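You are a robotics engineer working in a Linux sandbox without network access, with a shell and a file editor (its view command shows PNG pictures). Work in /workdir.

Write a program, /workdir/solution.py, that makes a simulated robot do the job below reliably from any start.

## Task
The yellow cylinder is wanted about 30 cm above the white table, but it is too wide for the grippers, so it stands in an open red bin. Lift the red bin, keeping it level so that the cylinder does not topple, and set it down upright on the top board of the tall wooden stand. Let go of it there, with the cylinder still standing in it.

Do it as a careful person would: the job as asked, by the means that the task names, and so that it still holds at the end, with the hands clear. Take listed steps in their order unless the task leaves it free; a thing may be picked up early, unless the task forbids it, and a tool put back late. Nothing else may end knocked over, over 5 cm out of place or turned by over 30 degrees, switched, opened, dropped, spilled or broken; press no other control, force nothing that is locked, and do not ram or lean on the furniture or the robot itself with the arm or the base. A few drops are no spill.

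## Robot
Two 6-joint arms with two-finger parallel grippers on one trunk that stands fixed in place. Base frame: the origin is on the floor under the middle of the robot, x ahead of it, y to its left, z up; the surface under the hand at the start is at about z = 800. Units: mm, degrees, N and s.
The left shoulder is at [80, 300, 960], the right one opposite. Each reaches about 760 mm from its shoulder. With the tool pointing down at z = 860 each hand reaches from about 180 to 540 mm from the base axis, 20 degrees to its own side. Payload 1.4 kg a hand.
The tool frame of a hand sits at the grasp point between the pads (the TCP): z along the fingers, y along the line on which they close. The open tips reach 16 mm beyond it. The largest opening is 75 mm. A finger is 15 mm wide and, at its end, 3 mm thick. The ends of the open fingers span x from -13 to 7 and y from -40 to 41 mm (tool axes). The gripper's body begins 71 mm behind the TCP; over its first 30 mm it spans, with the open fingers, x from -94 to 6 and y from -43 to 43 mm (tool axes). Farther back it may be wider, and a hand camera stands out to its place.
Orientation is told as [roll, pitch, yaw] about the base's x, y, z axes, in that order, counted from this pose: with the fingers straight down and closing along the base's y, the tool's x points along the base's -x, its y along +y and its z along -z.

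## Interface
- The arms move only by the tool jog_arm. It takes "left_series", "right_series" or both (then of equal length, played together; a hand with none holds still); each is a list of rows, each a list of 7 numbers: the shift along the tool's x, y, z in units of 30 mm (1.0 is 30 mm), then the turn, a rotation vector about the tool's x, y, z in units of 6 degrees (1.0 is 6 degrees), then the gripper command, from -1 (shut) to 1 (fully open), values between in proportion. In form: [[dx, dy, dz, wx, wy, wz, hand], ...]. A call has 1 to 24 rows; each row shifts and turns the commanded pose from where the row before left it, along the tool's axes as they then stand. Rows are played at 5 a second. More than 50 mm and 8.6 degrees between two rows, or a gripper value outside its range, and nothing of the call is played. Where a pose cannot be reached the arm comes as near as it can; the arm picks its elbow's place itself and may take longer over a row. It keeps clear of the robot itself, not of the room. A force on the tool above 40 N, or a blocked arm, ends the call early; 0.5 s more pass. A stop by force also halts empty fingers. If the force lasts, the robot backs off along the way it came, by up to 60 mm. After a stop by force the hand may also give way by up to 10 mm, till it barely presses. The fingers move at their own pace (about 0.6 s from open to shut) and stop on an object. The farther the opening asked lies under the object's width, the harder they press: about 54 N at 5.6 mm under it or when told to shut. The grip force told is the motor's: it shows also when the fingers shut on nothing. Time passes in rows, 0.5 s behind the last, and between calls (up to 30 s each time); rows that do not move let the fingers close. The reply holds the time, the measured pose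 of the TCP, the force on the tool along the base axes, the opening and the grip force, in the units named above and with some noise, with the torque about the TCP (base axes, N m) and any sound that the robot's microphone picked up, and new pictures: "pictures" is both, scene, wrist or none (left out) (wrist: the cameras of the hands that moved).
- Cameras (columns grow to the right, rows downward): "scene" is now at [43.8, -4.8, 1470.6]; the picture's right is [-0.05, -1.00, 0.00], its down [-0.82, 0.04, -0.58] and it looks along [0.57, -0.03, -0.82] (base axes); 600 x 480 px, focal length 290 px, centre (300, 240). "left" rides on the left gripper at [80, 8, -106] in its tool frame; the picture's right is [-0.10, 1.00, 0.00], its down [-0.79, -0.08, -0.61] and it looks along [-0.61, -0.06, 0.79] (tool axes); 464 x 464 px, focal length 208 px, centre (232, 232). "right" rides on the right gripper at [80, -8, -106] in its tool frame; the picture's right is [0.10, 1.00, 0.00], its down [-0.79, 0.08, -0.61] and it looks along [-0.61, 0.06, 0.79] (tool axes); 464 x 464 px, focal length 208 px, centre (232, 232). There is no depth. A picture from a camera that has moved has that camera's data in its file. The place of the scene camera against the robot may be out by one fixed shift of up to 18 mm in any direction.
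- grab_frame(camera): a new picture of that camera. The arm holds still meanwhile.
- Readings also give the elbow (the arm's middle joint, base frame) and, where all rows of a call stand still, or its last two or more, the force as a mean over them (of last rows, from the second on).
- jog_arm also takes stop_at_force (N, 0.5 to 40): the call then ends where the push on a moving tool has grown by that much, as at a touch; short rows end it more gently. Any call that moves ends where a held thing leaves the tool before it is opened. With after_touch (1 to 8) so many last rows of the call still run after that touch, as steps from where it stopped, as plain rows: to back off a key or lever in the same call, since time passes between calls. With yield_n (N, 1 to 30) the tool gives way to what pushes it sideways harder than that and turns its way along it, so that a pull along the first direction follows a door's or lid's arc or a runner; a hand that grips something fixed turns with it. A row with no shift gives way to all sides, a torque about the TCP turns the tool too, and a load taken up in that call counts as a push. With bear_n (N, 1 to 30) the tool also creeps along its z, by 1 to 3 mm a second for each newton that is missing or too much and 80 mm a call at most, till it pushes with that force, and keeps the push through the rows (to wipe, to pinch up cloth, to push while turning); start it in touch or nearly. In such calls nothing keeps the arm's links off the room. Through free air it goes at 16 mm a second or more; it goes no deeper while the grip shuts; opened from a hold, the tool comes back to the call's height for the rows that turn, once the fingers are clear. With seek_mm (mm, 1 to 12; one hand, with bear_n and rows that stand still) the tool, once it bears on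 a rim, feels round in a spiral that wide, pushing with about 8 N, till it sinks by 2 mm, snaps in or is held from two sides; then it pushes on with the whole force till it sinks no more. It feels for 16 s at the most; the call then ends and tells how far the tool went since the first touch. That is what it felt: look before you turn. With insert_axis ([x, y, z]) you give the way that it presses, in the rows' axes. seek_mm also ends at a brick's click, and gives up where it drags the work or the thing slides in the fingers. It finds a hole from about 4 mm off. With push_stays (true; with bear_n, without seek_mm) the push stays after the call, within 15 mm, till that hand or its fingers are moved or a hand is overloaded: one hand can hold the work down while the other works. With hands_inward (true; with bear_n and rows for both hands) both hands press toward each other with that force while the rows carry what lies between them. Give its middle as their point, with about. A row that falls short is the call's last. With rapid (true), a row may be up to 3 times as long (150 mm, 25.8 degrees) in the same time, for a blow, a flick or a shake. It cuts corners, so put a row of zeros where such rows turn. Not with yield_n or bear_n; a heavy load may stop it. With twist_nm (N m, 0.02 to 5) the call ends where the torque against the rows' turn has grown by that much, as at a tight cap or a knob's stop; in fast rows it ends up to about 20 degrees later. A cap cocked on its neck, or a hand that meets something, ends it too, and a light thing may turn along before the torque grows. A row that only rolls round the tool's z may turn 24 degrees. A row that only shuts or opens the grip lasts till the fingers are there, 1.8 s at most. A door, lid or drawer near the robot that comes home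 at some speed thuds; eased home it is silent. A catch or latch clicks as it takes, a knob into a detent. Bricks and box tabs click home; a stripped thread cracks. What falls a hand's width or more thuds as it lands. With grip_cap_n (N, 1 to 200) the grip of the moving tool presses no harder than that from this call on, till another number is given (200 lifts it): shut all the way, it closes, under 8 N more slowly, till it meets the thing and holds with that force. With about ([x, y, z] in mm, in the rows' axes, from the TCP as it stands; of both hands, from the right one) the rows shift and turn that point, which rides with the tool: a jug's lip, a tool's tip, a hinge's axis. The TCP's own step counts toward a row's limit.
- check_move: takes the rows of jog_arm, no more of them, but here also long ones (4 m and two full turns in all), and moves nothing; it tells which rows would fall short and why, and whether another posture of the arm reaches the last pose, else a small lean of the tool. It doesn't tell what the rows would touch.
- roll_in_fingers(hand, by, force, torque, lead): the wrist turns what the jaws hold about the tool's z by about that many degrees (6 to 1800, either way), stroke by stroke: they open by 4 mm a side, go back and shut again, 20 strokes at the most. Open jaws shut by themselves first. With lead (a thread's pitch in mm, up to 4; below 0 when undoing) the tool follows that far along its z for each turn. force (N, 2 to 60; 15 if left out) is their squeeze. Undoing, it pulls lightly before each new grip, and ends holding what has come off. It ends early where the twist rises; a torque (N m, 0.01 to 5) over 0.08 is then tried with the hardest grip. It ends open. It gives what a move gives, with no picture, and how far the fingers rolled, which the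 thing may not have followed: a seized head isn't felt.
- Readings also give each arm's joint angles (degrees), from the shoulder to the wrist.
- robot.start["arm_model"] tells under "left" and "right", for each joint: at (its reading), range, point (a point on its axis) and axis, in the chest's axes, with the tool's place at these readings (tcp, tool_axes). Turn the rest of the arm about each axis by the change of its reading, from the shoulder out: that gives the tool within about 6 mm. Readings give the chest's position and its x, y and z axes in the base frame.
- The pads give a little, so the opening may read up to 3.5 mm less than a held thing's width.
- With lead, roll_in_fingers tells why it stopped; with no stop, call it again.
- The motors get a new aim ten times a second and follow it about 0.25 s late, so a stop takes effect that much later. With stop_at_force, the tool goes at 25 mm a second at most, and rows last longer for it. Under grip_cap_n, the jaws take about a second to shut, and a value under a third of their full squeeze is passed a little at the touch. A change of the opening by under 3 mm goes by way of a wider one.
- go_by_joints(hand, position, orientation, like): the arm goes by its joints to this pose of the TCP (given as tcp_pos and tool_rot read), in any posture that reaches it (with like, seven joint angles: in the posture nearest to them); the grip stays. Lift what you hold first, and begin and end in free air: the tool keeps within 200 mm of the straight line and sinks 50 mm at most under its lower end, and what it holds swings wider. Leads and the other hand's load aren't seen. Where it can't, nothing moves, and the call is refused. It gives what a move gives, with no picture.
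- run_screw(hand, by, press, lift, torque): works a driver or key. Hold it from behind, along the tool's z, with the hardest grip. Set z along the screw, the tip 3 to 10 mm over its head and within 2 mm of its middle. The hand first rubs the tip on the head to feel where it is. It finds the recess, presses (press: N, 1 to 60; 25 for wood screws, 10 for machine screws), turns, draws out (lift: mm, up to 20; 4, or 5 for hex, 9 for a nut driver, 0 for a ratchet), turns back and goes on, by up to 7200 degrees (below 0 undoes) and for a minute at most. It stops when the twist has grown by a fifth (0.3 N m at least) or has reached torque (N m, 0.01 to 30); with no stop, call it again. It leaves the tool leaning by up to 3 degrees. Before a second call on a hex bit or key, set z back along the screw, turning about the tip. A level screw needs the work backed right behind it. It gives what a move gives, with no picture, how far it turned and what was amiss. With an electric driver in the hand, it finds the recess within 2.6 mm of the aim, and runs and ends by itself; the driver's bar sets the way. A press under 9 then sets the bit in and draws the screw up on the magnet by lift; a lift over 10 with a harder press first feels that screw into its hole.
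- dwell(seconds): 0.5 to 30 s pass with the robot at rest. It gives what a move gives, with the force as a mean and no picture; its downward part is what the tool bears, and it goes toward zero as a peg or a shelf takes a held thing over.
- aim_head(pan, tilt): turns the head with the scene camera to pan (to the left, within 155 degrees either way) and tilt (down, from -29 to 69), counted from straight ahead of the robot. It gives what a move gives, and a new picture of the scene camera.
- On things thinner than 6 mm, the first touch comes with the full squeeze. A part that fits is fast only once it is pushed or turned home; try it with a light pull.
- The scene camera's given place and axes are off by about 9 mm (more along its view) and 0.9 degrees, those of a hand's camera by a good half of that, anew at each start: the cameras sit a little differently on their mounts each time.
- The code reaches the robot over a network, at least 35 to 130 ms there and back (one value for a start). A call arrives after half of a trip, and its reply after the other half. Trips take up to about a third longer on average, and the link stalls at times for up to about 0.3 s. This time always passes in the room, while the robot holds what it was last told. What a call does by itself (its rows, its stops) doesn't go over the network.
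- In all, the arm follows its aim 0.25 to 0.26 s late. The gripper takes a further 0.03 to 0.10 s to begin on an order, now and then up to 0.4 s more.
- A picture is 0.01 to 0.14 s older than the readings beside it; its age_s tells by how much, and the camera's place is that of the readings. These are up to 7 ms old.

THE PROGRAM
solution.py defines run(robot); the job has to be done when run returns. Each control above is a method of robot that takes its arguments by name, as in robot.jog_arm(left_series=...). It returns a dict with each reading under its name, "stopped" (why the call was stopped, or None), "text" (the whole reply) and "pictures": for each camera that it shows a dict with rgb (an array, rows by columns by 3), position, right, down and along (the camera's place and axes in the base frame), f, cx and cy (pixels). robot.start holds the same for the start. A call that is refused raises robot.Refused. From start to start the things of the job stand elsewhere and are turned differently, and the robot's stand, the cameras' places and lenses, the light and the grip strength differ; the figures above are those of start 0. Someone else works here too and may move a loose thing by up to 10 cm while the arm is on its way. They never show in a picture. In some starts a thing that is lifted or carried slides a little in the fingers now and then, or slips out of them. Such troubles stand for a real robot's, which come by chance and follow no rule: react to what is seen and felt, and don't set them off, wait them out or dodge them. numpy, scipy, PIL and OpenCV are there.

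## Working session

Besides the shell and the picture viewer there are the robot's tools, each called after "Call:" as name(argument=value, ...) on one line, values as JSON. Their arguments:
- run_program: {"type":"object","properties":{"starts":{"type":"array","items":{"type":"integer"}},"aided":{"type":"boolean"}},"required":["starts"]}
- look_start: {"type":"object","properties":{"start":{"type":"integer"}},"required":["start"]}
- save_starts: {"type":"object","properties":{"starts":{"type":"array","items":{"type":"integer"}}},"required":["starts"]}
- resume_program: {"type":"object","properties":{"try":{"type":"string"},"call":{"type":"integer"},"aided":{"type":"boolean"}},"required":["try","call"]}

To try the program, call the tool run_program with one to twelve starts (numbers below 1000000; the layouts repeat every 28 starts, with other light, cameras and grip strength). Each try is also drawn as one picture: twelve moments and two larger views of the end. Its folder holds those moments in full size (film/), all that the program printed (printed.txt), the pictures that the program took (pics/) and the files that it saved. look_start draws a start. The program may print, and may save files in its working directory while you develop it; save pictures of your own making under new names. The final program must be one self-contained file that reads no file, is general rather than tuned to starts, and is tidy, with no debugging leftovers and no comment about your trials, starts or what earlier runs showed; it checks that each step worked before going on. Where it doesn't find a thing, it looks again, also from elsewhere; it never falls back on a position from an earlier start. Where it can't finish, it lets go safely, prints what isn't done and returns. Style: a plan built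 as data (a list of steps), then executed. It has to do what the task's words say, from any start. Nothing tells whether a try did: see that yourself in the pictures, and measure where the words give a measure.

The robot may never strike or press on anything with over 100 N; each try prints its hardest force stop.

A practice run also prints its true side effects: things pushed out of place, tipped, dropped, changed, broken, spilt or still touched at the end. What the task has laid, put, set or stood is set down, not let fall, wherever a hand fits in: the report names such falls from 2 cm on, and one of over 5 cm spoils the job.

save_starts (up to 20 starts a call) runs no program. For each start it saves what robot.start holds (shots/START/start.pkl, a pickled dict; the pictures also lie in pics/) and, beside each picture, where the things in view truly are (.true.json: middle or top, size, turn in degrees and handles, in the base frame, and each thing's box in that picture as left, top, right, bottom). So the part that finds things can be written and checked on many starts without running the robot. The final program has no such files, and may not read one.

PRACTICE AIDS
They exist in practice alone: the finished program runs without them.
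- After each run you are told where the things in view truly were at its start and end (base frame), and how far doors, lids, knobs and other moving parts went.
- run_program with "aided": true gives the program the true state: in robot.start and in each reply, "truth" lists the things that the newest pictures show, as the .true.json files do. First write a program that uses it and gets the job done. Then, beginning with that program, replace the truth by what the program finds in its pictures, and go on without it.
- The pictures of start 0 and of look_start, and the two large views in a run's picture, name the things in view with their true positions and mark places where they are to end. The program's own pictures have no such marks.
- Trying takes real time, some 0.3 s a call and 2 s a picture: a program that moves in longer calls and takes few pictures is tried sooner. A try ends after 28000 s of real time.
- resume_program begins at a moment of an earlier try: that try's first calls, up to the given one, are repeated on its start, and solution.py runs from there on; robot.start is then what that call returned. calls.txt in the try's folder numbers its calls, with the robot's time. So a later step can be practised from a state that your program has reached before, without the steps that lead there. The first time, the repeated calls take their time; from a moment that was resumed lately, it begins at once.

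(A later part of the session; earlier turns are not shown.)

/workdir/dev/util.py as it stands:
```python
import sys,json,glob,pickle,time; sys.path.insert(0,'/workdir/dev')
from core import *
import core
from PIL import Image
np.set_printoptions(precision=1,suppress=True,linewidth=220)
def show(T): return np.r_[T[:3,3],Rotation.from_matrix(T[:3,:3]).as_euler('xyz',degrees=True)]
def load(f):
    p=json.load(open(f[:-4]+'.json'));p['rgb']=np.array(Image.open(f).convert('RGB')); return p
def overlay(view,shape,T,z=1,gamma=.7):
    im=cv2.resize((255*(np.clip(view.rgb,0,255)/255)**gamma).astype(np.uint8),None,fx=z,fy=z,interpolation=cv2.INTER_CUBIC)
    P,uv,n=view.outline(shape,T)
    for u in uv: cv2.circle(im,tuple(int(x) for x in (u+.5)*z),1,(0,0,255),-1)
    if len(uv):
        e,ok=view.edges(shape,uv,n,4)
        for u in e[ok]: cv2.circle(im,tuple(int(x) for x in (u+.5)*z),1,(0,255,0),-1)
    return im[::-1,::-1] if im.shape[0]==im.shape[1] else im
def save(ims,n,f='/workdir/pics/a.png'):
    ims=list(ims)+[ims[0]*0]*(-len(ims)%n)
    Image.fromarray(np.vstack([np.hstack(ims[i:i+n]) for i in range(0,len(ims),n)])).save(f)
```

Call:
run_program(starts=[24,25], aided=true)

```text
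start 24: the program ran to its end; ended at 88 s after 52 calls; force stops 0; side effects: none; picture: runs/018_start24/film.png
truly, at the start (base frame, mm): parts bin middle [550.0, 30.0, 862.0], turned -90.0 degrees; top of the tall wooden stand top [620.0, -270.0, 1100.0], turned -90.0 degrees; green octagonal prism middle [600.0, 300.0, 870.0], turned -90.0 degrees; tall wooden stand middle [620.0, -270.0, 950.0], turned -90.0 degrees; yellow cylinder middle [550.0, 30.0, 900.0], turned -90.0 degrees
truly, at the end (base frame, mm): parts bin middle [607.0, -267.0, 1162.0], turned -94.0 degrees; tall wooden stand middle [620.0, -270.0, 950.0], turned -90.0 degrees; upper clamp knob middle [439.0, -745.0, 1109.0], turned to 0.0 degrees (shut 0.0, open 180.0); yellow cylinder middle [608.0, -268.0, 1200.0], turned -94.0 degrees
truly, parts that move: upper clamp knob turns from 0 (shut) to 180 (open) degrees: 0 at the start, 0 to 0 on the way, 0 at the end
GRIP right [-73. -71.] -5.0 1.3
Done: the bin stands on the top board with the cylinder upright in it.
tilts [1, 2, 1, 1, 1, 2, 1, 1, 1, 0, 1] pitch [71, 71, 71, 72, 71, 71, 71, 71, 71, 71, 71] gz [96, 97, 96, 97, 96, 96, 96, 96, 96, 96, 96] grip 57.8

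start 25: the program ran to its end; ended at 274 s after 173 calls; force stops 0; side effects: none; picture: runs/018_start25/film.png
truly, at the start (base frame, mm): parts bin middle [550.0, 2.0, 862.0], turned -90.0 degrees; top of the tall wooden stand top [620.0, -298.0, 1100.0], turned -90.0 degrees; green octagonal prism middle [600.0, 272.0, 870.0], turned -90.0 degrees; tall wooden stand middle [620.0, -298.0, 950.0], turned -90.0 degrees; yellow cylinder middle [550.0, 2.0, 900.0], turned -90.0 degrees; upper clamp knob middle [439.0, -645.0, 1109.0], turned to 0.0 degrees (shut 0.0, open 180.0)
truly, at the end (base frame, mm): parts bin middle [635.0, -305.0, 1162.0], turned -85.0 degrees; upper clamp knob middle [439.0, -645.0, 1109.0], turned to 0.0 degrees (shut 0.0, open 180.0); tall wooden stand middle [620.0, -298.0, 950.0], turned -90.0 degrees
truly, parts that move: upper clamp knob turns from 0 (shut) to 180 (open) degrees: 0 at the start, 0 to 0 on the way, 0 at the end; camera swivel turns from -75 (shut) to 30 (open) degrees: -0 at the start, -0 to -0 on the way, -0 at the end; depth camera turns from 0 (shut) to 35 (open) degrees: 20 at the start, 20 to 20 on the way, 20 at the end
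GRIP right [-73. -71.] -5.0 1.3
Could not carry the bin over the board: the right arm stopped in row 8 (right hand): the arm was blocked; the commanded pose is now the measured one.
Could not carry the bin back: the right arm stopped in row 14 (right hand): the arm was blocked; the commanded pose is now the measured one.
GRIP right [ 73. -71.] 5.0 4.3
Could not put the fingers astride the wall: the hand does not come into line with the bin's wall.
GRIP right [ 73. -71.] 5.0 4.3
Done: the bin stands on the top board with the cylinder upright in it.
tilts [1, 3, 3, 0, 1, 0, 3, 1, 2, 1, 5, 1, 0, 1, 1, 1, 1, 0, 4, 2, 1, 2, 5, 1, 1, 1, 3, 2, 3, 1, 4, 4] pitch [71, 71, 74, 74, 74, 74, 75, 74, 76, 76, 74, 79, 79, 79, 79, 79, 79, 79, 74, 76, 76, 74, 70, 70, 70, 70, 70, 70, 69, 69, 69, 69] gz [94, 95, 97, 97, 97, 97, 98, 97, 98, 98, 98, 101, 101, 101, 101, 101, 101, 101, 98, 100, 100, 99, 91, 90, 90, 90, 90, 91, 90, 90, 89, 90] grip 54.1
```

View /workdir/runs/018_start25/film.png

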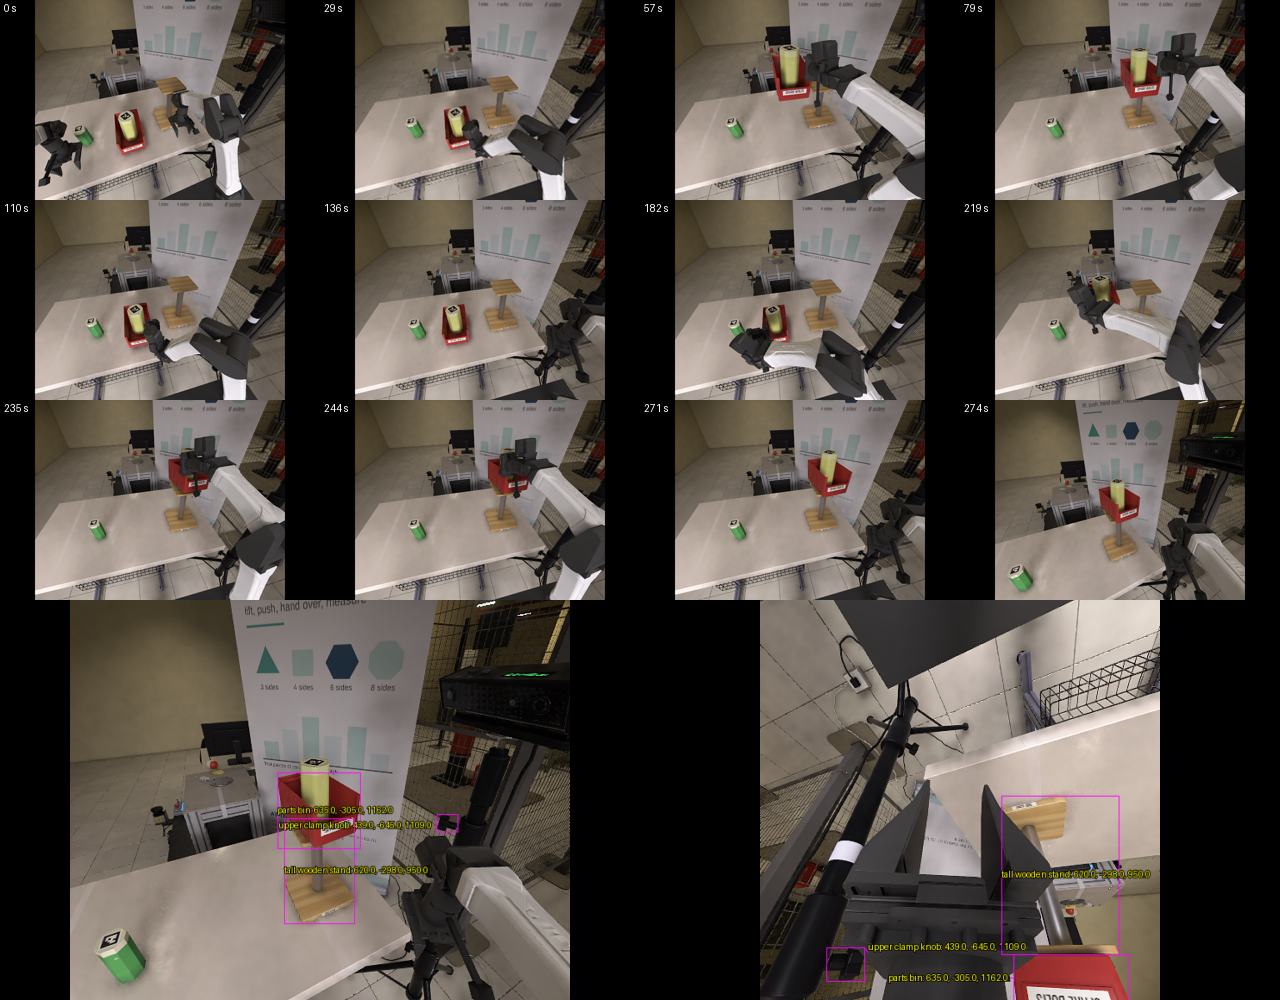

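```bash
cd /workdir; cat dev/lg.sh; grep -v '^     fit' runs/018_start25/log.txt | cut -c1-330 | head -120
```

```text
grep -vE "fit " /workdir/runs/$1/log.txt | sed -E "s/TRUE \[\('parts', ([^)]*)\).*/TRUE \1/; s/TEXT.*(right_tcp_pos.*right_grip_force: [0-9.]*).*/TEXT \1/" | awk '/== grip the wall/{p=1} /== let go/{p=0} p' | tr -s ' ' | cut -c1-200
== find the bin and the stand t 0.0 cpu 0.5
== choose a hand and a grip t 2.6 cpu 3.1
GRIP right [-73. -71.] -5.0 1.3
== park the free hand t 2.6 cpu 3.2
   mv #2 t 9.3 left aim [ 146.6  449.7 1015.8    0.   -15.    60. ] err [ 1.8  0.5  0.1 -0.2 -0.3 -0.1] F [3.6, 1.1, 3.4] gap 75.1 0.1 q [ 60. -25. 115.  75.  -0.   0.]
== bring the hand before the bin t 9.3 cpu 4.5
   mv #3 t 15.2 right aim [388.9 -76.1 965.    0.  -71.   -0.1] err [ 1.   0.4  4.5  0.8 -0.1 -0.3] F [-0.6, -3.0, 2.2] gap 42.7 0.0 q [ 50.  -2. 137. -16. -47.  21.]
== put the fingers astride the wall t 15.2 cpu 6.6
   hold True [-156.2  -86.7  155.5   -1.5  -68.9   -0.7]
   mv #6 t 18.1 right aim [384.6 -62.8 974.8   1.5 -73.1   0.7] err [-0.3 -1.5 -0.3 -0.2  0.4 -0.1] F [-2.9, -5.6, -0.2] gap 42.7 0.1 q [ 53.  -3. 136. -18. -48.  22.]
   hold True [-161.2  -75.   159.9   -1.1  -70.8    0.5]
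   mv #8 t 20.1 right aim [417.7 -59.8 956.    2.6 -73.3   0.2] err [-3.6 -2.4 -1.2 -0.5  0.3  0. ] F [-3.7, -1.5, 0.3] gap 42.7 0.1 q [ 48.   5. 134. -26. -45.  20.]
   hold True [-132.4  -71.   139.9    0.1  -70.6    0.5]
   mv #10 t 22.8 right aim [481.2 -60.1 912.    2.6 -73.7  -0.3] err [-2.7 -1.5 -0.3 -0.   0.3 -0. ] F [-3.3, -2.6, 0.3] gap 42.7 0.0 q [ 41.  21. 128. -38. -38.  16.]
   hold True [-68.4 -68.3  97.1   0.8 -71.5   1. ]
   mv #12 t 24.2 right aim [478.6 -64.6 907.7   1.8 -73.2  -1.3] err [-0.4  2.2  2.7  0.4 -0.1  0.4] F [-2.1, -1.3, 3.7] gap 42.7 0.0 q [ 41.  21. 128. -37. -40.  16.]
   hold True [-68.6 -70.5  95.8   0.4 -71.1  -0.4]
   mv #14 t 25.7 right aim [476.3 -67.  904.8   1.4 -73.1  -0.9] err [ 1.   2.6  4.5  0.3 -0.3  0. ] F [1.1, 0.9, 1.8] gap 42.7 0.1 q [ 41.  21. 129. -38. -39.  16.]
   hold True [-68.9 -73.1  94.2   0.1 -70.9  -0.6]
== grip the wall t 25.7 cpu 7.4
   mv #16 t 28.8 right aim [476.3 -67.  904.8   1.4 -73.1  -0.9] err [ 2.2  2.   4.9  1.  -0.5 -0.1] F [0.5, 0.9, 1.0] gap 3.1 54.1 q [ 41.  21. 129. -38. -39.  16.]
   hold True [-68.5 -73.2  94.5   0.7 -71.1  -2.6]
   LOAD bin [551.6  -2.7 787.9  -0.7   0.3   1.3] misread [  2.6 -15.4 -32.6  -2.3   2.8  -0.3] TRUE [('parts', [549.0, 3.0, 863.0], 1.0, 0, [800.0, 925.0]), ('yello', [549.0, 4.0, 900.0], 1.0, 0, [804.0, 996.0])]
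== lift the bin and level it t 28.8 cpu 8.2
   mv #19 t 34.0 right aim [494.  -54.7 979.    9.6 -81.   -1. ] err [-14.5 -11.6 -52.4  -8.3   8.2   1. ] F [0.9, 1.5, -7.3] gap 3.1 53.8 q [ 41.  15. 125. -39. -39.  17.]
   hold True [-69.4 -73.4  94.7   1.3 -71.2  -3. ]
   LOAD bin [546.5  -6.4 800.3  -2.7   1.7   2.1] misread [ -2.3 -15.8 -33.4  -2.5   3.3  -0.2] TRUE [('parts', [546.0, 2.0, 872.0], 2.0, 3, [804.0, 940.0]), ('yello', [548.0, 4.0, 909.0], 2.0, 3, [811.0, 1008.0])]
   mv #22 t 37.4 right aim [489.9 -54.3 999.4  13.1 -82.4  -2.6] err [-13.6 -10.  -53.3  -8.9   8.2   1.1] F [1.1, -0.2, -6.3] gap 3.1 53.8 q [ 41.  13. 125. -38. -42.  20.]
   hold True [-69.4 -73.7  97.2   1.6 -74.2  -3.2]
   LOAD bin [545.7  -3.7 817.   -0.5   3.4   0.1] misread [  0.1 -17.4 -35.4  -2.8   3.8  -0.4] TRUE [('parts', [546.0, 2.0, 891.0], 0.0, 2, [823.0, 958.0]), ('yello', [548.0, 2.0, 928.0], 0.0, 2, [830.0, 1026.0])]
   mv #25 t 40.8 right aim [ 486.   -55.  1003.7   14.2  -85.8   -2.5] err [ -9.3  -8.7 -48.6  -8.7   7.9   1.1] F [1.9, 1.2, -2.4] gap 3.1 53.7 q [ 42.  13. 128. -45. -43.  18.]
   hold True [-69.5 -73.5  96.7   1.6 -74.3  -3.2]
   LOAD bin [553.5  -1.  831.7   0.3   0.1  -0. ] misread [  1.2 -16.7 -36.3  -3.1   4.2  -0.4] TRUE [('parts', [549.0, 4.0, 905.0], 0.0, 2, [839.0, 972.0]), ('yello', [549.0, 3.0, 943.0], 0.0, 2, [845.0, 1040.0])]
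== carry the bin over the board t 40.8 cpu 10.3
   mv #28 t 47.8 right aim [ 492.3  -88.8 1106.8   13.5  -86.6   -2.7] err [ -7.3  -4.5 -58.1  -8.3   9.    0.6] F [2.1, 1.9, -4.7] gap 3.1 53.8 q [ 37.  -0. 117. -23. -39.  16.]
   hold True [-69.4 -73.7  96.6   1.6 -74.2  -3.2]
   LOAD bin [558.6 -28.4 929.9  -0.5   0.3  -0.5] misread [ -2.6 -13.  -30.9  -3.4   4.2  -0.2] TRUE [('parts', [556.0, -22.0, 998.0], -1.0, 1, [932.0, 1063.0]), ('yello', [556.0, -22.0, 1035.0], -1.0, 1, [938.0, 1132.0])]
   mv #31 t 51.9 right aim [ 501.6 -126.  1195.8   13.5  -87.7   -2.6] err [ -2.7  -1.7 -62.6  -7.8  10.1   0.4] F [-2.1, -1.2, -8.7] gap 3.1 54.6 q [ 31.  -4. 102.  -5. -34.  15.]
   hold True [-69.4 -73.6  96.8   1.6 -74.3  -3.2]
   LOAD bin [ 570.5  -60.8 1018.5    0.1    0.5   -0.8] misread [ -5.2 -11.  -27.3  -3.2   4.3   0.1] TRUE [('parts', [570.0, -56.0, 1082.0], -1.0, 2, [1016.0, 1148.0]), ('yello', [570.0, -56.0, 1119.0], -1.0, 2, [1022.0, 1217.0])]
   mv #34 t 56.0 right aim [ 512.1 -177.1 1296.8   11.8  -89.2   -1.2] err [ -0.2   0.5 -50.8  -5.4   9.    0.3] F [-4.2, -1.2, -8.0] gap 3.1 53.8 q [ 22.  -1.  77.  15. -23.  12.]
   hold True [-68.6 -73.   97.8   1.7 -74.6  -3. ]
   LOAD bin [ 588.8 -101.6 1134.3    2.1   -1.5    0.2] misread [ -0.5  -5.1 -26.9  -2.1   4.3  -0.2] TRUE [('parts', [583.0, -101.0, 1198.0], 0.0, 4, [1127.0, 1270.0]), ('yello', [581.0, -103.0, 1236.0], 0.0, 4, [1136.0, 1336.0])]
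   mv #37 t 60.1 right aim [ 525.3 -262.  1311.3    7.3  -88.1   -2.9] err [  1.9  -0.8 -55.9  -3.3  10.4  -0.2] F [3.5, 1.1, 0.8] gap 3.1 54.3 q [  8.  -0.  70.  22. -10.   8.]
   hold True [-69.4 -73.2  97.    1.5 -74.2  -3.2]
   LOAD bin [ 607.5 -195.4 1137.3    0.5    0.5   -1.7] misread [  3.4  -7.3 -28.   -1.1   4.3  -0.6] TRUE [('parts', [599.0, -190.0, 1204.0], -2.0, 2, [1138.0, 1269.0]), ('yello', [599.0, -191.0, 1241.0], -2.0, 2, [1144.0, 1339.0])]
   mv #40 t 64.1 right aim [ 532.5 -366.6 1320.     4.9  -88.4   -6.5] err [ -0.4  -2.5 -49.6  -0.1   9.5  -0.7] F [-2.3, 1.1, -6.2] gap 3.1 54.4 q [-10.   3.  65.  24.   3.   5.]
   hold True [-69.3 -73.9  98.1   1.7 -75.7  -3.3]
   LOAD bin [ 618.  -308.3 1153.5    1.4    0.9   -5.9] misread [  5.   -9.7 -25.5  -0.1   4.3  -1.2] TRUE [('parts', [609.0, -300.0, 1219.0], -6.0, 3, [1152.0, 1287.0]), ('yello', [609.0, -301.0, 1257.0], -6.0, 3, [1158.0, 1355.0])]
   mv #43 t 67.5 right aim [ 536.2 -362.8 1295.3    3.5  -89.5   -6. ] err [  3.9  -4.4 -58.   -0.3  10.7  -0.4] F [6.5, -1.6, 1.8] gap 3.1 54.7 q [-9. -1. 76. 15.  3.  4.]
   hold True [-69.  -73.9  98.2   1.6 -75.7  -3.4]
   LOAD bin [ 625.1 -310.3 1114.6    0.3    1.2   -5.1] misread [  6.  -12.6 -28.8   0.4   4.4  -1.4] TRUE [('parts', [615.0, -300.0, 1183.0], -5.0, 2, [1116.0, 1249.0]), ('yello', [616.0, -300.0, 1220.0], -5.0, 2, [1122.0, 1318.0])]
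   EXTRA call 46 71.3 {'stopped': 'stopped in row 8 (right hand): the arm was blocked; the commanded pose is now the measured one', 'stops so far': 1, 'stopped in row 8 (right hand)': 'the arm was blocked; the commanded pose is now the measured one'}
   TEXT time_s: 71.3 | left_tcp_pos: [147.6, 449.5, 1015.1] | left_tool_rot: [-0.3, -14.8, 60.1] | left_contact_force: [-0.3, -0.4, -0.5] | left_torque: [-0.01, 0.0, 0.02] | left_finger_gap: 75.1 | left_grip_force: 0.0 | left_joint angles: [-59.9, -24.9, 0.0, 115.1, 74.9, 89.7, 0.2] | left_elbow: [12.9, 221.3, 1199.4] | right_tc
Could not carry the bin over the board: the right arm stopped in row 8 (right hand): the arm was blocked; the commanded pose is now the measured one.
== count the failure against this grip t 71.3 cpu 17.6
== see how the bin hangs t 71.3 cpu 17.6
   hold True [-69.1 -73.3  98.5   1.6 -74.6  -3.1]
== carry the bin back t 71.3 cpu 18.3
   EXTRA call 49 78.3 {'stops so far': 1}
   mv #49 t 78.3 right aim [ 515.9 -320.2 1257.9    2.1  -77.4   -4.7] err [  2.6  -3.  -26.4  -0.7   4.1  -0.3] F [2.0, -0.9, -3.2] gap 3.1 54.4 q [-2. -1. 74. 30. -2.  3.]
   hold True [-68.9 -73.6  98.    1.5 -74.3  -3.3]
   LOAD bin [ 592.3 -263.6 1104.    -0.3    5.2   -3. ] misread [  4.5 -11.2 -27.7   0.3   4.2  -1.3] TRUE [('parts', [587.0, -254.0, 1172.0], -3.0, 5, [1100.0, 1245.0]), ('yello', [590.0, -254.0, 1210.0], -3.0, 5, [1110.0, 1309.0])]
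   EXTRA call 52 83.3 {'stopped': 'stopped in row 14 (right hand): the arm was blocked; the commanded pose is now the measured one', 'stops so far': 2, 'stopped in row 14 (right hand)': 'the arm was blocked; the commanded pose is now the measured one'}
   TEXT time_s: 83.3 | left_tcp_pos: [147.6, 449.5, 1015.1] | left_tool_rot: [-0.3, -14.8, 60.1] | left_contact_force: [0.2, -0.2, 0.1] | left_torque: [-0.03, -0.02, -0.03] | left_finger_gap: 75.1 | left_grip_force: 0.1 | left_joint angles: [-59.9, -24.9, 0.0, 115.1, 74.9, 89.7, 0.1] | left_elbow: [12.9, 221.3, 1199.4] | right_t
Could not carry the bin back: the right arm stopped in row 14 (right hand): the arm was blocked; the commanded pose is now the measured one.
== count the failure against this grip t 83.3 cpu 22.0
== see how the bin hangs t 83.3 cpu 22.0
   hold True [-68.5 -73.8 100.5   1.7 -78.7  -3.2]
== carry the bin back t 83.3 cpu 22.8
   EXTRA call 55 91.2 {'stops so far': 2}
   mv #55 t 91.2 right aim [ 463.2 -158.  1144.2    4.1  -82.5    2.1] err [16.1  6.6 -6.5 -2.4 -0.1 -0.1] F [-1.5, -0.9, -3.7] gap 3.1 54.0 q [ 28. -15. 117.  -4. -25.   8.]
   hold True [-68.8 -74.  100.7   1.7 -78.6  -3.3]
   LOAD bin [ 547.7  -82.2 1011.7   -0.8    0.6    4.8] misread [ -0.2 -10.9 -29.9  -1.    4.4  -0.4] TRUE [('parts', [544.0, -77.0, 1079.0], 5.0, 1, [1014.0, 1145.0]), ('yello', [544.0, -76.0, 1117.0], 5.0, 1, [1019.0, 1214.0])]
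   EXTRA call 58 95.2 {'stops so far': 2}
   mv #58 t 95.2 right aim [ 454.4 -117.6 1059.8    6.4  -82.    -1.3] err [27.8 10.6  0.7 -3.4 -1.   0.3] F [-0.3, -1.0, -3.1] gap 3.1 53.6 q [ 37.  -8. 131. -23. -37.  12.]
   hold True [-68.7 -73.7 100.9   1.7 -78.8  -3.1]
   LOAD bin [551.7 -40.  939.9  -0.3   0.1   2.2] misread [ -3.7 -11.3 -26.5  -1.6   4.3   0.1] TRUE [('parts', [552.0, -36.0, 1004.0], 2.0, 2, [938.0, 1071.0]), ('yello', [551.0, -35.0, 1042.0], 2.0, 2, [944.0, 1140.0])]
   EXTRA call 61 99.2 {'stops so far': 2}
   mv #61 t 99.2 right aim [451.2 -75.4 959.3   7.4 -80.9  -3.9] err [37.8 14.1  3.2 -4.3 -1.1  0.7] F [1.9, 0.3, -3.5] gap 3.1 53.9 q [ 44.  11. 136. -44. -46.  17.]
   hold True [-68.7 -73.6 100.7   1.7 -78.8  -3.1]
   LOAD bin [560.8   0.2 839.2  -0.5   1.    0.1] misread [ -3.2 -14.2 -28.8  -1.8   4.6   0.2] TRUE [('parts', [562.0, 5.0, 906.0], 0.0, 2, [840.0, 973.0]), ('yello', [562.0, 6.0, 944.0], 0.0, 2, [846.0, 1041.0])]
   EXTRA call 64 102.5 {'stops so far': 2}
   mv #64 t 102.5 right aim [437.4 -79.2 941.5   8.1 -81.7  -4. ] err [43.  16.8  7.5 -3.8 -1.7  0.4] F [-0.1, -0.1, -2.9] gap 3.1 54.0 q [ 45.  13. 141. -52. -48.  17.]
   hold True [-68.6 -73.5 100.6   1.7 -78.7  -3.1]
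   LOAD bin [558.2   0.2 824.3   0.3  -0.5  -0.6] misread [ -0.1 -14.2 -33.8  -2.1   4.7  -0. ] TRUE [('parts', [556.0, 4.0, 896.0], -1.0, 3, [828.0, 964.0]), ('yello', [555.0, 5.0, 934.0], -1.0, 3, [836.0, 1031.0])]
   EXTRA call 67 105.6 {'stops so far': 2}
   mv #67 t 105.6 right aim [429.8 -82.8 942.3   7.7 -81.2  -3.5] err [42.8 16.8 -2.5 -4.6 -1.   0.4] F [2.9, 1.9, -5.2] gap 3.1 53.6 q [ 46.  11. 143. -51. -47.  17.]
   hold True [-68.7 -74.  100.7   1.7 -78.6  -3.4]
   LOAD bin [546.1  -5.7 813.5  -1.1   0.9   0. ] misread [ -1.8 -16.1 -32.3  -2.4   4.9  -0.2] TRUE [('parts', [546.0, 0.0, 884.0], 0.0, 2, [817.0, 951.0]), ('yello', [546.0, 1.0, 921.0], 0.0, 2, [823.0, 1019.0])]
   EXTRA call 70 109.0 {'stops so far': 2}
   mv #70 t 109.0 right aim [430.6 -82.6 952.2   9.1 -82.2  -3.5] err [41.1 16.4 -5.2 -5.2 -0.5  0.5] F [2.6, -0.2, -3.0] gap 3.1 54.1 q [ 46.   9. 143. -50. -47.  18.]
   hold True [-69.  -73.2 101.1   1.6 -78.9  -3.1]
   LOAD bin [543.7  -5.3 825.1  -0.6   0.8   0. ] misread [ -4.2 -15.7 -28.8  -2.7   5.    0.1] TRUE [('parts', [546.0, 1.0, 892.0], 0.0, 2, [825.0, 959.0]), ('yello', [545.0, 1.0, 930.0], 0.0, 2, [832.0, 1027.0])]
== set the bin where it stood t 109.0 cpu 30.2
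   EXTRA call 73 115.3 {'stops so far': 2}
   mv #73 t 115.3 right aim [419.9 -93.4 875.5   1.5 -75.9  -2.9] err [57.3 30.6 42.1  2.6 -7.8 -0.1] F [-3.2, -1.2, 3.1] gap 3.1 54.3 q [ 45.  20. 146. -55. -46.  17.]
   hold True [-68.8 -73.9 100.6   1.6 -78.7  -3.2]
   LOAD bin [549.8   0.8 800.7  -0.1   0.3   0.5] misread [ -4.2 -15.1 -26.2  -2.8   5.2   0.3] TRUE [('parts', [551.0, 7.0, 868.0], 0.0, 3, [800.0, 937.0]), ('yello', [550.0, 7.0, 906.0], 0.0, 3, [808.0, 1004.0])]
   EXTRA call 76 120.5 {'stops so far': 2}
   mv #76 t 120.5 right aim [477.2 -62.8 914.6   4.5 -83.5  -2.7] err [43.8 20.8 12.  -3.  -1.6  0.5] F [-7.2, -5.0, -1.3] gap 3.1 54.0 q [ 43.  26. 133. -60. -45.  11.]
== let go and draw back t 120.5 cpu 31.0
   EXTRA call 77 123.4 {'stops so far': 2}
   mv #77 t 123.4 right aim [477.2 -62.8 914.6   4.5 -83.5  -2.7] err [54.  27.5 45.8  3.6 -7.9 -0.5] F [-0.2, 0.2, -1.9] gap 43.2 0.1 q [ 43.  26. 133. -60. -45.  11.]
   EXTRA call 78 126.8 {'stops so far': 2}
   mv #78 t 126.8 right aim [380.8 -65.2 970.8   2.7 -76.    0.4] err [49.4 26.3 38.8  4.3 -8.6 -0.4] F [4.2, 3.2, -1.7] gap 43.2 0.1 q [ 53.  -2. 140. -26. -50.  20.]
== take the hand away t 126.8 cpu 31.0
   EXTRA call 80 133.8 {'stops so far': 2}
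   mv #80 t 133.8 right aim [ 216.7 -372.9 1015.8    0.   -15.   -25. ] err [-1.9 -0.  -3.6  0.   0.3 -0.2] F [0.5, 1.3, -2.3] gap 43.2 0.0 q [-25. -25. 115.  75.   0.  -0.]
== find the bin and the stand t 133.8 cpu 33.0
== choose a hand and a grip t 136.2 cpu 35.3
GRIP right [ 73. -71.] 5.0 4.3
== park the free hand t 136.2 cpu 35.4
== bring the hand before the bin t 136.2 cpu 35.4
   EXTRA call 83 144.1 {'stops so far': 2}
   mv #83 t 144.1 right aim [436.7 101.  965.   -0.  -71.   -0.6] err [-2.4 -3.4  8.2  0.2  0.1  0.2] F [-1.3, -5.6, 0.1] gap 43.2 0.1 q [ 60.  33.  88.   3. -55.  30.]
== put the fingers astride the wall t 144.1 cpu 37.3
   hold True [-166.    49.7  161.1   -1.1  -70.     3.2]
   EXTRA call 86 147.0 {'stops so far': 2}
   mv #86 t 147.0 right aim [444.1 123.7 969.5   1.2 -72.   -3.8] err [-0.8 -3.1  9.   0.3 -0.1  0.4] F [-1.4, -5.7, -1.2] gap 43.2 0.1 q [ 61.  40.  77.  10. -59.  34.]
```

```bash
cd /workdir; cat dev/t16.py; cat runs/018_start25/calls.txt | sed -n 36,58p | cut -c1-200; grep TEXT runs/018_start25/log.txt | sed -E 's/.*(right_tcp_pos.*right_elbow[^|]*).*/\1/'; ls runs
```

```text
from util import *
for d in sys.argv[1:]:
    L=[l for l in pickle.load(open(d+'/log.pkl','rb'))]
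    # first grip only
    out=[]
    for i,l in enumerate(L):
        if i and l['step'].startswith('grip') and out: break
        if l['load']>0 and not l['step'].startswith(('see','carry the bin back')):
            g=change(l['tool'],l['aim']);t=change(l['bin']@l['hold'],l['aim'])
            lf=Chain(l['base']).lift_for(l['bin']@l['hold'],l['bin'][:3,3])
            out.append('%2.0f/%4.1f(%2.0f/%4.1f)'%(length(g[:3]),length(g[3:]),length(lf[:3]),length(lf[3:]))+'[%3.0f/%2.0f]'%(length(t[:3]),length(t[3:])))
    print(d[8:].ljust(12),*out[:8])
36 56.6 s grab_frame
37 60.1 s jog_arm
38 60.2 s grab_frame
39 60.7 s grab_frame
40 64.1 s jog_arm
41 64.3 s grab_frame
42 64.8 s grab_frame
43 67.5 s jog_arm
44 67.8 s grab_frame
45 68.2 s grab_frame
46 71.3 s jog_arm
47 71.5 s grab_frame
48 72.0 s grab_frame
49 78.3 s jog_arm
50 78.5 s grab_frame
51 79.0 s grab_frame
52 83.3 s jog_arm
53 83.4 s grab_frame
54 83.9 s grab_frame
55 91.2 s jog_arm
56 91.3 s grab_frame
57 91.8 s grab_frame
58 95.2 s jog_arm
right_tcp_pos: [529.9, -363.2, 1224.0] | right_tool_rot: [1.7, -75.1, -8.7] | right_contact_force: [-1.6, -0.9, -1.7] | right_torque: [-0.29, -0.03, 0.02] | right_finger_gap: 3.2 | right_grip_force: 54.2 | right_joint angles: [-8.1, 0.7, 0.0, 78.7, 25.5, 88.9, 0.2] | right_elbow: [82.6, -302.0, 1224.0] 
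right_tcp_pos: [486.9, -211.3, 1221.7] | right_tool_rot: [-8.6, -68.6, 9.3] | right_contact_force: [-0.3, 0.0, -1.7] | right_torque: [-0.3, 0.16, -0.04] | right_finger_gap: 3.1 | right_grip_force: 53.8 | right_joint angles: [17.6, -1.1, 0.0, 74.7, 38.5, 106.3, 3.1] | right_elbow: [74.9, -294.1, 1226.7] 
003_start0
004_start0
005_start4
006_start0
006_start4
007_start1
007_start2
007_start3
007_start4
007_start5
007_start8
008_start10
008_start11
008_start12
008_start13
008_start14
008_start15
008_start16
008_start17
008_start18
008_start6
008_start7
008_start9
009_start11
010_start11
011_start11
012_start11
013_start11
014_start0
014_start11
014_start12
014_start14
014_start17
014_start19
014_start20
014_start21
014_start22
014_start23
014_start26
014_start9
015_start10
016_start10
017_start0
017_start11
017_start12
017_start14
017_start22
017_start23
017_start26
017_start9
018_start24
018_start25
```

```bash
cd /workdir; grep -v '^     fit' runs/018_start25/log.txt | grep -v EXTRA| sed -E "s/TRUE \[\('parts', ([^)]*)\).*/TRUE \1/" | tr -s ' '| cut -c1-200 | sed -n 104,230p
```

```text
 mv #86 t 147.0 right aim [444.1 123.7 969.5 1.2 -72. -3.8] err [-0.8 -3.1 9. 0.3 -0.1 0.4] F [-1.4, -5.7, -1.2] gap 43.2 0.1 q [ 61. 40. 77. 10. -59. 34.]
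 hold True [-155.7 72.5 165.6 -0.8 -71. 0. ]
 mv #88 t 149.1 right aim [471.4 123.3 944.2 2. -72. -3.8] err [-3.6 -3.4 9.3 -0.2 -0.3 -0. ] F [-3.2, -3.5, -0.2] gap 43.2 0.0 q [ 58. 44. 76. 4. -57. 32.]
 hold True [-129.3 75.6 138.7 -0.9 -71.5 -2.3]
 mv #90 t 151.8 right aim [530.1 121.4 899. 2.9 -71.6 -1.5] err [-3.7 -1.9 10. -0.2 -0.5 -0.1] F [-4.7, -6.1, 1.3] gap 43.2 0.1 q [ 52. 53. 71. -6. -49. 26.]
 hold True [-67. 80.1 92. -0.4 -70.3 -1.3]
 mv #92 t 153.2 right aim [526. 114.3 899.5 3.3 -72.4 -0.2] err [-3.3 -0.2 -5.7 -0.9 0.5 -0. ] F [3.0, 6.3, -1.5] gap 43.2 0.0 q [ 52. 51. 77. -11. -48. 24.]
 hold True [-73.9 75.9 75.8 -0.4 -69.7 1.1]
 mv #94 t 154.9 right aim [528. 110.3 916.6 3.7 -73.6 -1.3] err [-2.5 1.6 -2.5 -0.4 0.3 0.7] F [3.8, 5.4, 0.5] gap 43.2 0.1 q [ 52. 49. 77. -11. -49. 24.]
 hold True [-72.1 75.5 96.3 1.2 -70.8 3.1]
 mv #96 t 156.6 right aim [529.1 107.8 913.2 2.6 -73.6 -4.5] err [-2. -2.1 9.5 0.2 -0.4 0.6] F [-2.0, -3.5, 0.4] gap 43.2 0.0 q [ 52. 51. 74. -7. -53. 25.]
 hold True [-68.6 68.3 106.6 0.9 -71.8 0.4]
Could not put the fingers astride the wall: the hand does not come into line with the bin's wall.
== let go and draw back t 156.6 cpu 38.1
 mv #98 t 159.2 right aim [529.1 107.8 913.2 2.6 -73.6 -4.5] err [-1.9 -2. 9.6 0.3 -0.4 0.6] F [-2.4, -4.3, 0.5] gap 43.2 0.0 q [ 52. 51. 74. -7. -53. 25.]
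 mv #99 t 162.4 right aim [436.5 118.8 968.8 1.7 -72.8 -4.9] err [ 0.2 0.2 -1.3 -0.3 0.1 0.5] F [3.3, 4.4, -0.7] gap 43.2 0.0 q [ 62. 38. 80. 9. -61. 35.]
== take the hand away t 162.4 cpu 38.1
 mv #102 t 171.1 right aim [ 216.7 -372.9 1015.8 0. -15. -25. ] err [-3. -1.5 2.2 -0.2 -0.5 -0.5] F [1.1, 2.3, -0.7] gap 43.2 0.0 q [-25. -25. 115. 75. 0. -0.]
== find the bin and the stand t 171.1 cpu 39.8
== choose a hand and a grip t 173.6 cpu 42.3
GRIP right [ 73. -71.] 5.0 4.3
== park the free hand t 173.6 cpu 42.4
== bring the hand before the bin t 173.6 cpu 42.4
 mv #105 t 181.6 right aim [437.9 101.1 965. 0. -71. -0.8] err [-4.2 0.2 7.3 0.8 0.3 -0. ] F [-2.1, -4.3, 0.8] gap 43.2 0.0 q [ 60. 34. 88. 4. -55. 30.]
== put the fingers astride the wall t 181.6 cpu 44.1
 hold True [-166.9 53.8 160.5 -0.7 -69.5 2.8]
 mv #108 t 184.1 right aim [445.9 119.8 970. 0.7 -72.5 -3.6] err [-1.9 1. 7.4 0.7 0.4 0.3] F [-2.0, -7.8, -0.3] gap 43.2 0.1 q [ 61. 39. 79. 8. -59. 32.]
 hold True [-152.2 75.4 162.8 -1.4 -71. -1.3]
 mv #110 t 186.0 right aim [469.8 117.4 947.6 2.1 -72.5 -2.2] err [-5.1 3. 12.3 1.2 -0.3 -0.2] F [-1.9, -0.9, 1.1] gap 43.2 0.1 q [ 58. 41. 81. -1. -55. 29.]
 hold True [-130.4 80.6 144. 0.1 -71.4 -1.9]
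 mv #112 t 187.4 right aim [471.5 109.9 943.1 2. -72.2 -0.4] err [-4.1 3.9 -0.7 -0.2 0.3 -0. ] F [2.9, 4.4, -2.0] gap 43.2 0.1 q [ 57. 39. 85. -4. -53. 27.]
 hold True [-129. 73.7 125.5 -1.2 -70.3 0.7]
 mv #114 t 189.1 right aim [471.2 108.4 957.4 3.2 -72.8 -1. ] err [-3.6 5. -4.9 -0.5 0.4 0.4] F [2.2, 3.7, -2.0] gap 43.2 0.1 q [ 57. 38. 85. -3. -53. 28.]
 hold True [-128.1 73.3 135.3 -0.4 -70.8 0.2]
 mv #116 t 191.5 right aim [529.7 109.4 917.1 3.6 -73. -1.2] err [-5.9 2.3 7. 0.6 0.2 -0. ] F [-6.3, -7.3, 1.5] gap 43.2 0.0 q [ 51. 49. 77. -9. -49. 24.]
 hold True [-73.2 73.9 107.8 1.8 -70.8 0.9]
 mv #118 t 193.2 right aim [532.4 108.9 902.4 1.9 -73.1 -2.1] err [-4.7 4.5 9.9 1.2 0.3 0.5] F [-4.6, -5.5, 0.0] gap 43.2 0.0 q [ 52. 51. 75. -10. -50. 23.]
 hold True [-67.7 74.4 96.1 0.4 -71.1 -0.7]
 mv #120 t 194.6 right aim [529.2 107.7 899.1 1.4 -73. -1.5] err [-3.3 4.7 8.3 1. -0.1 0.1] F [1.4, 1.5, 0.5] gap 43.2 0.1 q [ 52. 51. 77. -11. -50. 22.]
 hold True [-70.6 74.5 90.3 0.2 -70.5 2. ]
 mv #122 t 196.3 right aim [528.6 106.1 901.8 1.3 -73.5 -3.5] err [-3. 2.3 6.8 0.8 0.1 0.5] F [-5.6, -10.2, 1.6] gap 43.2 0.1 q [ 52. 51. 76. -9. -52. 24.]
 hold True [-69.8 70.6 92.5 0.1 -70.7 1.9]
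== grip the wall t 196.3 cpu 45.0
 mv #124 t 199.4 right aim [528.6 106.1 901.8 1.3 -73.5 -3.5] err [-2.5 4. 8.6 0.8 -0.1 0.4] F [-2.2, -2.3, -0.4] gap 3.3 53.8 q [ 52. 51. 76. -9. -52. 24.]
 hold True [-73.3 72.7 98.2 1.4 -74.1 3.6]
 LOAD bin [597.7 16.8 783.7 -1.5 3.4 -6. ] misread [ 8.2 -13.9 -26.8 -1.9 3. 0.7] TRUE [591.0, 23.0, 862.0], -6.0, 0, [800.0, 925.0]
== lift the bin and level it t 199.4 cpu 45.7
 mv #127 t 204.2 right aim [531.4 107. 969.4 5.8 -81.4 -4.5] err [ -7.7 0.8 -43.3 -3.1 4.8 1.4] F [0.8, 0.8, -5.8] gap 2.9 54.0 q [ 53. 46. 78. -18. -55. 19.]
 hold True [-74.6 72.2 99.5 0.9 -75.7 3.3]
 LOAD bin [596.6 16.5 801.3 -0.6 1.7 -6.6] misread [ 5.3 -13.2 -24.7 -1.9 3. 0.2] TRUE [589.0, 22.0, 877.0], -6.0, 3, [807.0, 946.0]
 mv #130 t 207.8 right aim [521. 109.7 995.4 6.3 -84. 1.7] err [ -6.7 1.6 -43.9 -3.3 5.1 1.2] F [6.3, 9.4, -7.2] gap 2.9 53.7 q [ 53. 40. 85. -26. -50. 14.]
 hold True [-72.9 71.5 100.1 0.8 -75.8 3.2]
 LOAD bin [585.4 30.2 834.8 1.1 -0.2 -0.2] misread [ -5.7 -13.1 -17.1 -1.5 2.6 0.6] TRUE [588.0, 35.0, 900.0], 0.0, 5, [826.0, 975.0]
== carry the bin over the board t 207.8 cpu 47.0
 mv #133 t 214.5 right aim [ 522.6 74.7 1082.7 5.1 -84.2 2.2] err [ -6.5 6.4 -46.2 -3.4 5.4 1.3] F [3.0, 4.9, -4.0] gap 2.9 54.1 q [ 50. 29. 82. -13. -47. 11.]
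 hold True [-69.9 73.1 98.5 0.6 -74.3 3.3]
 LOAD bin [590.6 3. 921.5 0.2 -1.6 0.4] misread [ -2.1 -7.2 -19.9 -1.3 2.6 0.7] TRUE [589.0, 8.0, 987.0], 1.0, 4, [914.0, 1059.0]
 mv #136 t 218.4 right aim [ 526.8 26.4 1173.7 4.7 -83.2 2.5] err [ -2.3 9.5 -46. -3.1 5.9 1.1] F [3.3, 3.4, -3.1] gap 2.9 53.8 q [ 46. 22. 72. 5. -42. 11.]
 hold True [-59.1 74.2 90.5 -1.3 -70. 2.9]
 LOAD bin [ 592.8 -39.5 1020.7 2.3 -4.4 1.2] misread [ -2.1 -7.2 -19.9 -1.3 2.6 0.7] TRUE [590.0, -35.0, 1064.0], 1.0, 5, [991.0, 1138.0]
 mv #139 t 222.6 right aim [ 536.5 -40.5 1270.8 1.2 -80. 6.2] err [ -5.4 4.9 -34.9 -1.8 6.3 1. ] F [-4.7, -3.6, -10.5] gap 2.9 54.1 q [ 37. 26. 38. 37. -30. 7.]
 hold True [-59.3 74.4 90. -1.4 -69.9 2.9]
 LOAD bin [ 587.5 -104.2 1138. 0.6 -0.8 5.2] misread [-13.5 -1.7 -9.5 -1.4 2.6 1. ] TRUE [596.0, -102.0, 1172.0], 4.0, 9, [1092.0, 1252.0]
 mv #142 t 226.5 right aim [ 561.7 -124.3 1281.6 -0.6 -80.5 6.6] err [ 1.3 6. -41.3 -0.8 7.3 0.8] F [-5.3, -2.0, -11.0] gap 2.9 53.5 q [ 25. 20. 45. 35. -18. 2.]
 hold True [-58.5 73.8 90.5 -1.3 -69.9 2.9]
 LOAD bin [ 607.2 -179.2 1149.5 -0.3 -0.5 6. ] misread [-25.1 6.1 -2.7 -1.5 2.6 1.4] TRUE [627.0, -185.0, 1174.0], 5.0, 9, [1093.0, 1256.0]
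 mv #145 t 230.7 right aim [ 580.2 -247.6 1283.5 -2.6 -81.2 4.9] err [ 0.7 5. -43.7 1.1 7.9 0.7] F [-1.0, -0.3, -6.1] gap 2.9 53.9 q [ 7. 15. 52. 31. -2. -2.]
 hold True [-59.4 74.3 90. -1.2 -69.8 3. ]
 LOAD bin [ 620. -305.9 1149.5 -0.9 -0.4 0.9] misread [-29.3 6.9 -3.5 -1.6 3.1 -2. ] TRUE [644.0, -309.0, 1173.0], 3.0, 10, [1090.0, 1256.0]
 mv #148 t 233.9 right aim [ 580. -251.6 1263.8 -2.6 -81.1 8.5] err [ 0.3 2.3 -29.8 0.9 5.4 -0.2] F [6.5, 1.7, 1.1] gap 2.9 53.9 q [ 4. 12. 62. 25. 4. -3.]
 hold True [-59.1 74.4 89.9 -1. -69.6 3. ]
 LOAD bin [ 622.6 -309.4 1149.7 -0.9 -2.6 2.8] misread [-33.2 6.9 -1. -1.5 3.6 -2.8] TRUE [649.0, -314.0, 1170.0], 5.0, 7, [1091.0, 1248.0]
 mv #151 t 237.0 right aim [ 583.1 -250.2 1243.5 -1.8 -78.5 10.1] err [ -1.3 0.1 -12.6 0.1 2.4 -0.3] F [5.3, -0.5, 3.8] gap 2.9 54.4 q [ 4. 12. 64. 26. 6. -3.]
 hold True [-59.3 74.3 90.7 -0.7 -70.2 2.7]
 LOAD bin [ 631.6 -312.6 1140.5 -1.4 -1.5 4.6] misread [-27.3 3.1 -6.6 -1.5 4.3 -2.7] TRUE [652.0, -314.0, 1168.0], 7.0, 7, [1091.0, 1245.0]
 mv #154 t 240.0 right aim [ 576.9 -244.5 1231.4 -0.2 -76.8 9.9] err [ 3. -3.2 -2.5 -0.9 -0.3 -0.2] F [6.4, -0.8, 3.3] gap 2.9 54.4 q [ 5. 11. 67. 25. 5. -1.]
 hold True [-58.8 74.3 89.9 -0.5 -69.3 2.9]
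 LOAD bin [ 636.9 -314.3 1135.4 -1.2 -2.6 4.3] misread [-21.5 -1. -12.5 -1.5 4.9 -2.6] TRUE [651.0, -314.0, 1168.0], 6.0, 6, [1092.0, 1243.0]
 mv #157 t 243.1 right aim [ 566.6 -237. 1224. 1.4 -74. 9.8] err [ 6.9 -5.6 7.3 -1.3 -2.7 -0.2] F [6.0, -0.2, 3.0] gap 3.2 53.7 q [ 6. 10. 67. 29. 4. 0.]
 hold True [-58.8 74.5 89.9 -0.4 -69.4 2.9]
 LOAD bin [ 635. -312.1 1131.4 -0.7 -1.2 4.7] misread [-16.1 -4.3 -17.3 -1.7 5.6 -2.2] TRUE [644.0, -309.0, 1169.0], 6.0, 6, [1093.0, 1246.0]
== set the bin on the board t 243.1 cpu 56.0
 mv #160 t 249.4 right aim [ 551.9 -228.3 1139.5 3.9 -63. 9.5] err [ 14.7 -9.9 78.8 -2.3 -16.2 -0.9] F [-1.9, -1.3, 1.6] gap 3.2 54.1 q [ 7. 9. 80. 29. 4. 2.]
 hold True [-58.7 74.3 89.3 0. -68.9 2.8]
 LOAD bin [ 640.3 -313.7 1116.1 -1.8 -3.5 4.4] misread [ -7. -8.8 -24.9 -1.8 6.1 -1.9] TRUE [639.0, -307.0, 1165.0], 6.0, 3, [1097.0, 1234.0]
 mv #163 t 252.8 right aim [ 538.8 -222.1 1126. 5.8 -59.6 8.9] err [ 26.2 -14.3 90.6 -3.5 -19.8 -1. ] F [4.3, -3.1, 7.8] gap 3.2 53.7 q [ 7. 8. 81. 31. 4. 4.]
 hold True [-58.7 74.7 89.6 0.3 -68.6 2.9]
 LOAD bin [ 639.9 -313.5 1114.3 -1.8 -3.5 4.3] misread [ -5.8 -9.5 -25. -1.9 6.4 -1.7] TRUE [639.0, -306.0, 1165.0], 5.0, 2, [1097.0, 1233.0]
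 mv #166 t 259.0 right aim [ 565. -236.4 1213.6 -0.7 -78.6 8.7] err [-0.8 -3. 7.1 -0.6 -1.2 -0.4] F [6.2, 1.0, 4.8] gap 3.2 54.9 q [ 7. 5. 80. 17. 2. -1.]
== check how it stands t 259.0 cpu 57.3
== let go and draw back t 259.0 cpu 57.3
 mv #167 t 261.7 right aim [ 565. -236.4 1213.6 -0.7 -78.6 8.7] err [-1.7 0.3 2.8 0.2 -0.3 -0.2] F [1.2, -1.0, 0.8] gap 43.5 0.1 q [ 7. 5. 80. 17. 2. -1.]
 mv #168 t 265.1 right aim [ 452.2 -249.3 1244.6 -0.5 -82.1 5.8] err [ 0.5 0.1 3. 0.3 -0.2 0.2] F [2.2, -0.3, 2.0] gap 43.5 0.0 q [ 9. -18. 96. 20. -3. -0.]
== take the hand away t 265.1 cpu 57.4
 mv #170 t 270.4 right aim [ 216.7 -372.9 1015.8 0. -15. -25. ] err [-1.3 1.3 -0.2 0.3 -0.3 0. ] F [2.5, 0.5, 1.5] gap 43.5 0.0 q [-25. -25. 115. 75. 0. 0.]
== check the result t 270.4 cpu 58.9
Done: the bin stands on the top board with the cylinder upright in it.
tilts [1, 3, 3, 0, 1, 0, 3, 1, 2, 1, 5, 1, 0, 1, 1, 1, 1, 0, 4, 2, 1, 2, 5, 1, 1, 1, 3, 2, 3, 1, 4, 4] pitch [71, 71, 74, 74, 74, 74, 75, 74, 76, 76, 74, 79, 79, 79, 79, 79, 79, 79, 74, 76, 76, 74, 70
```

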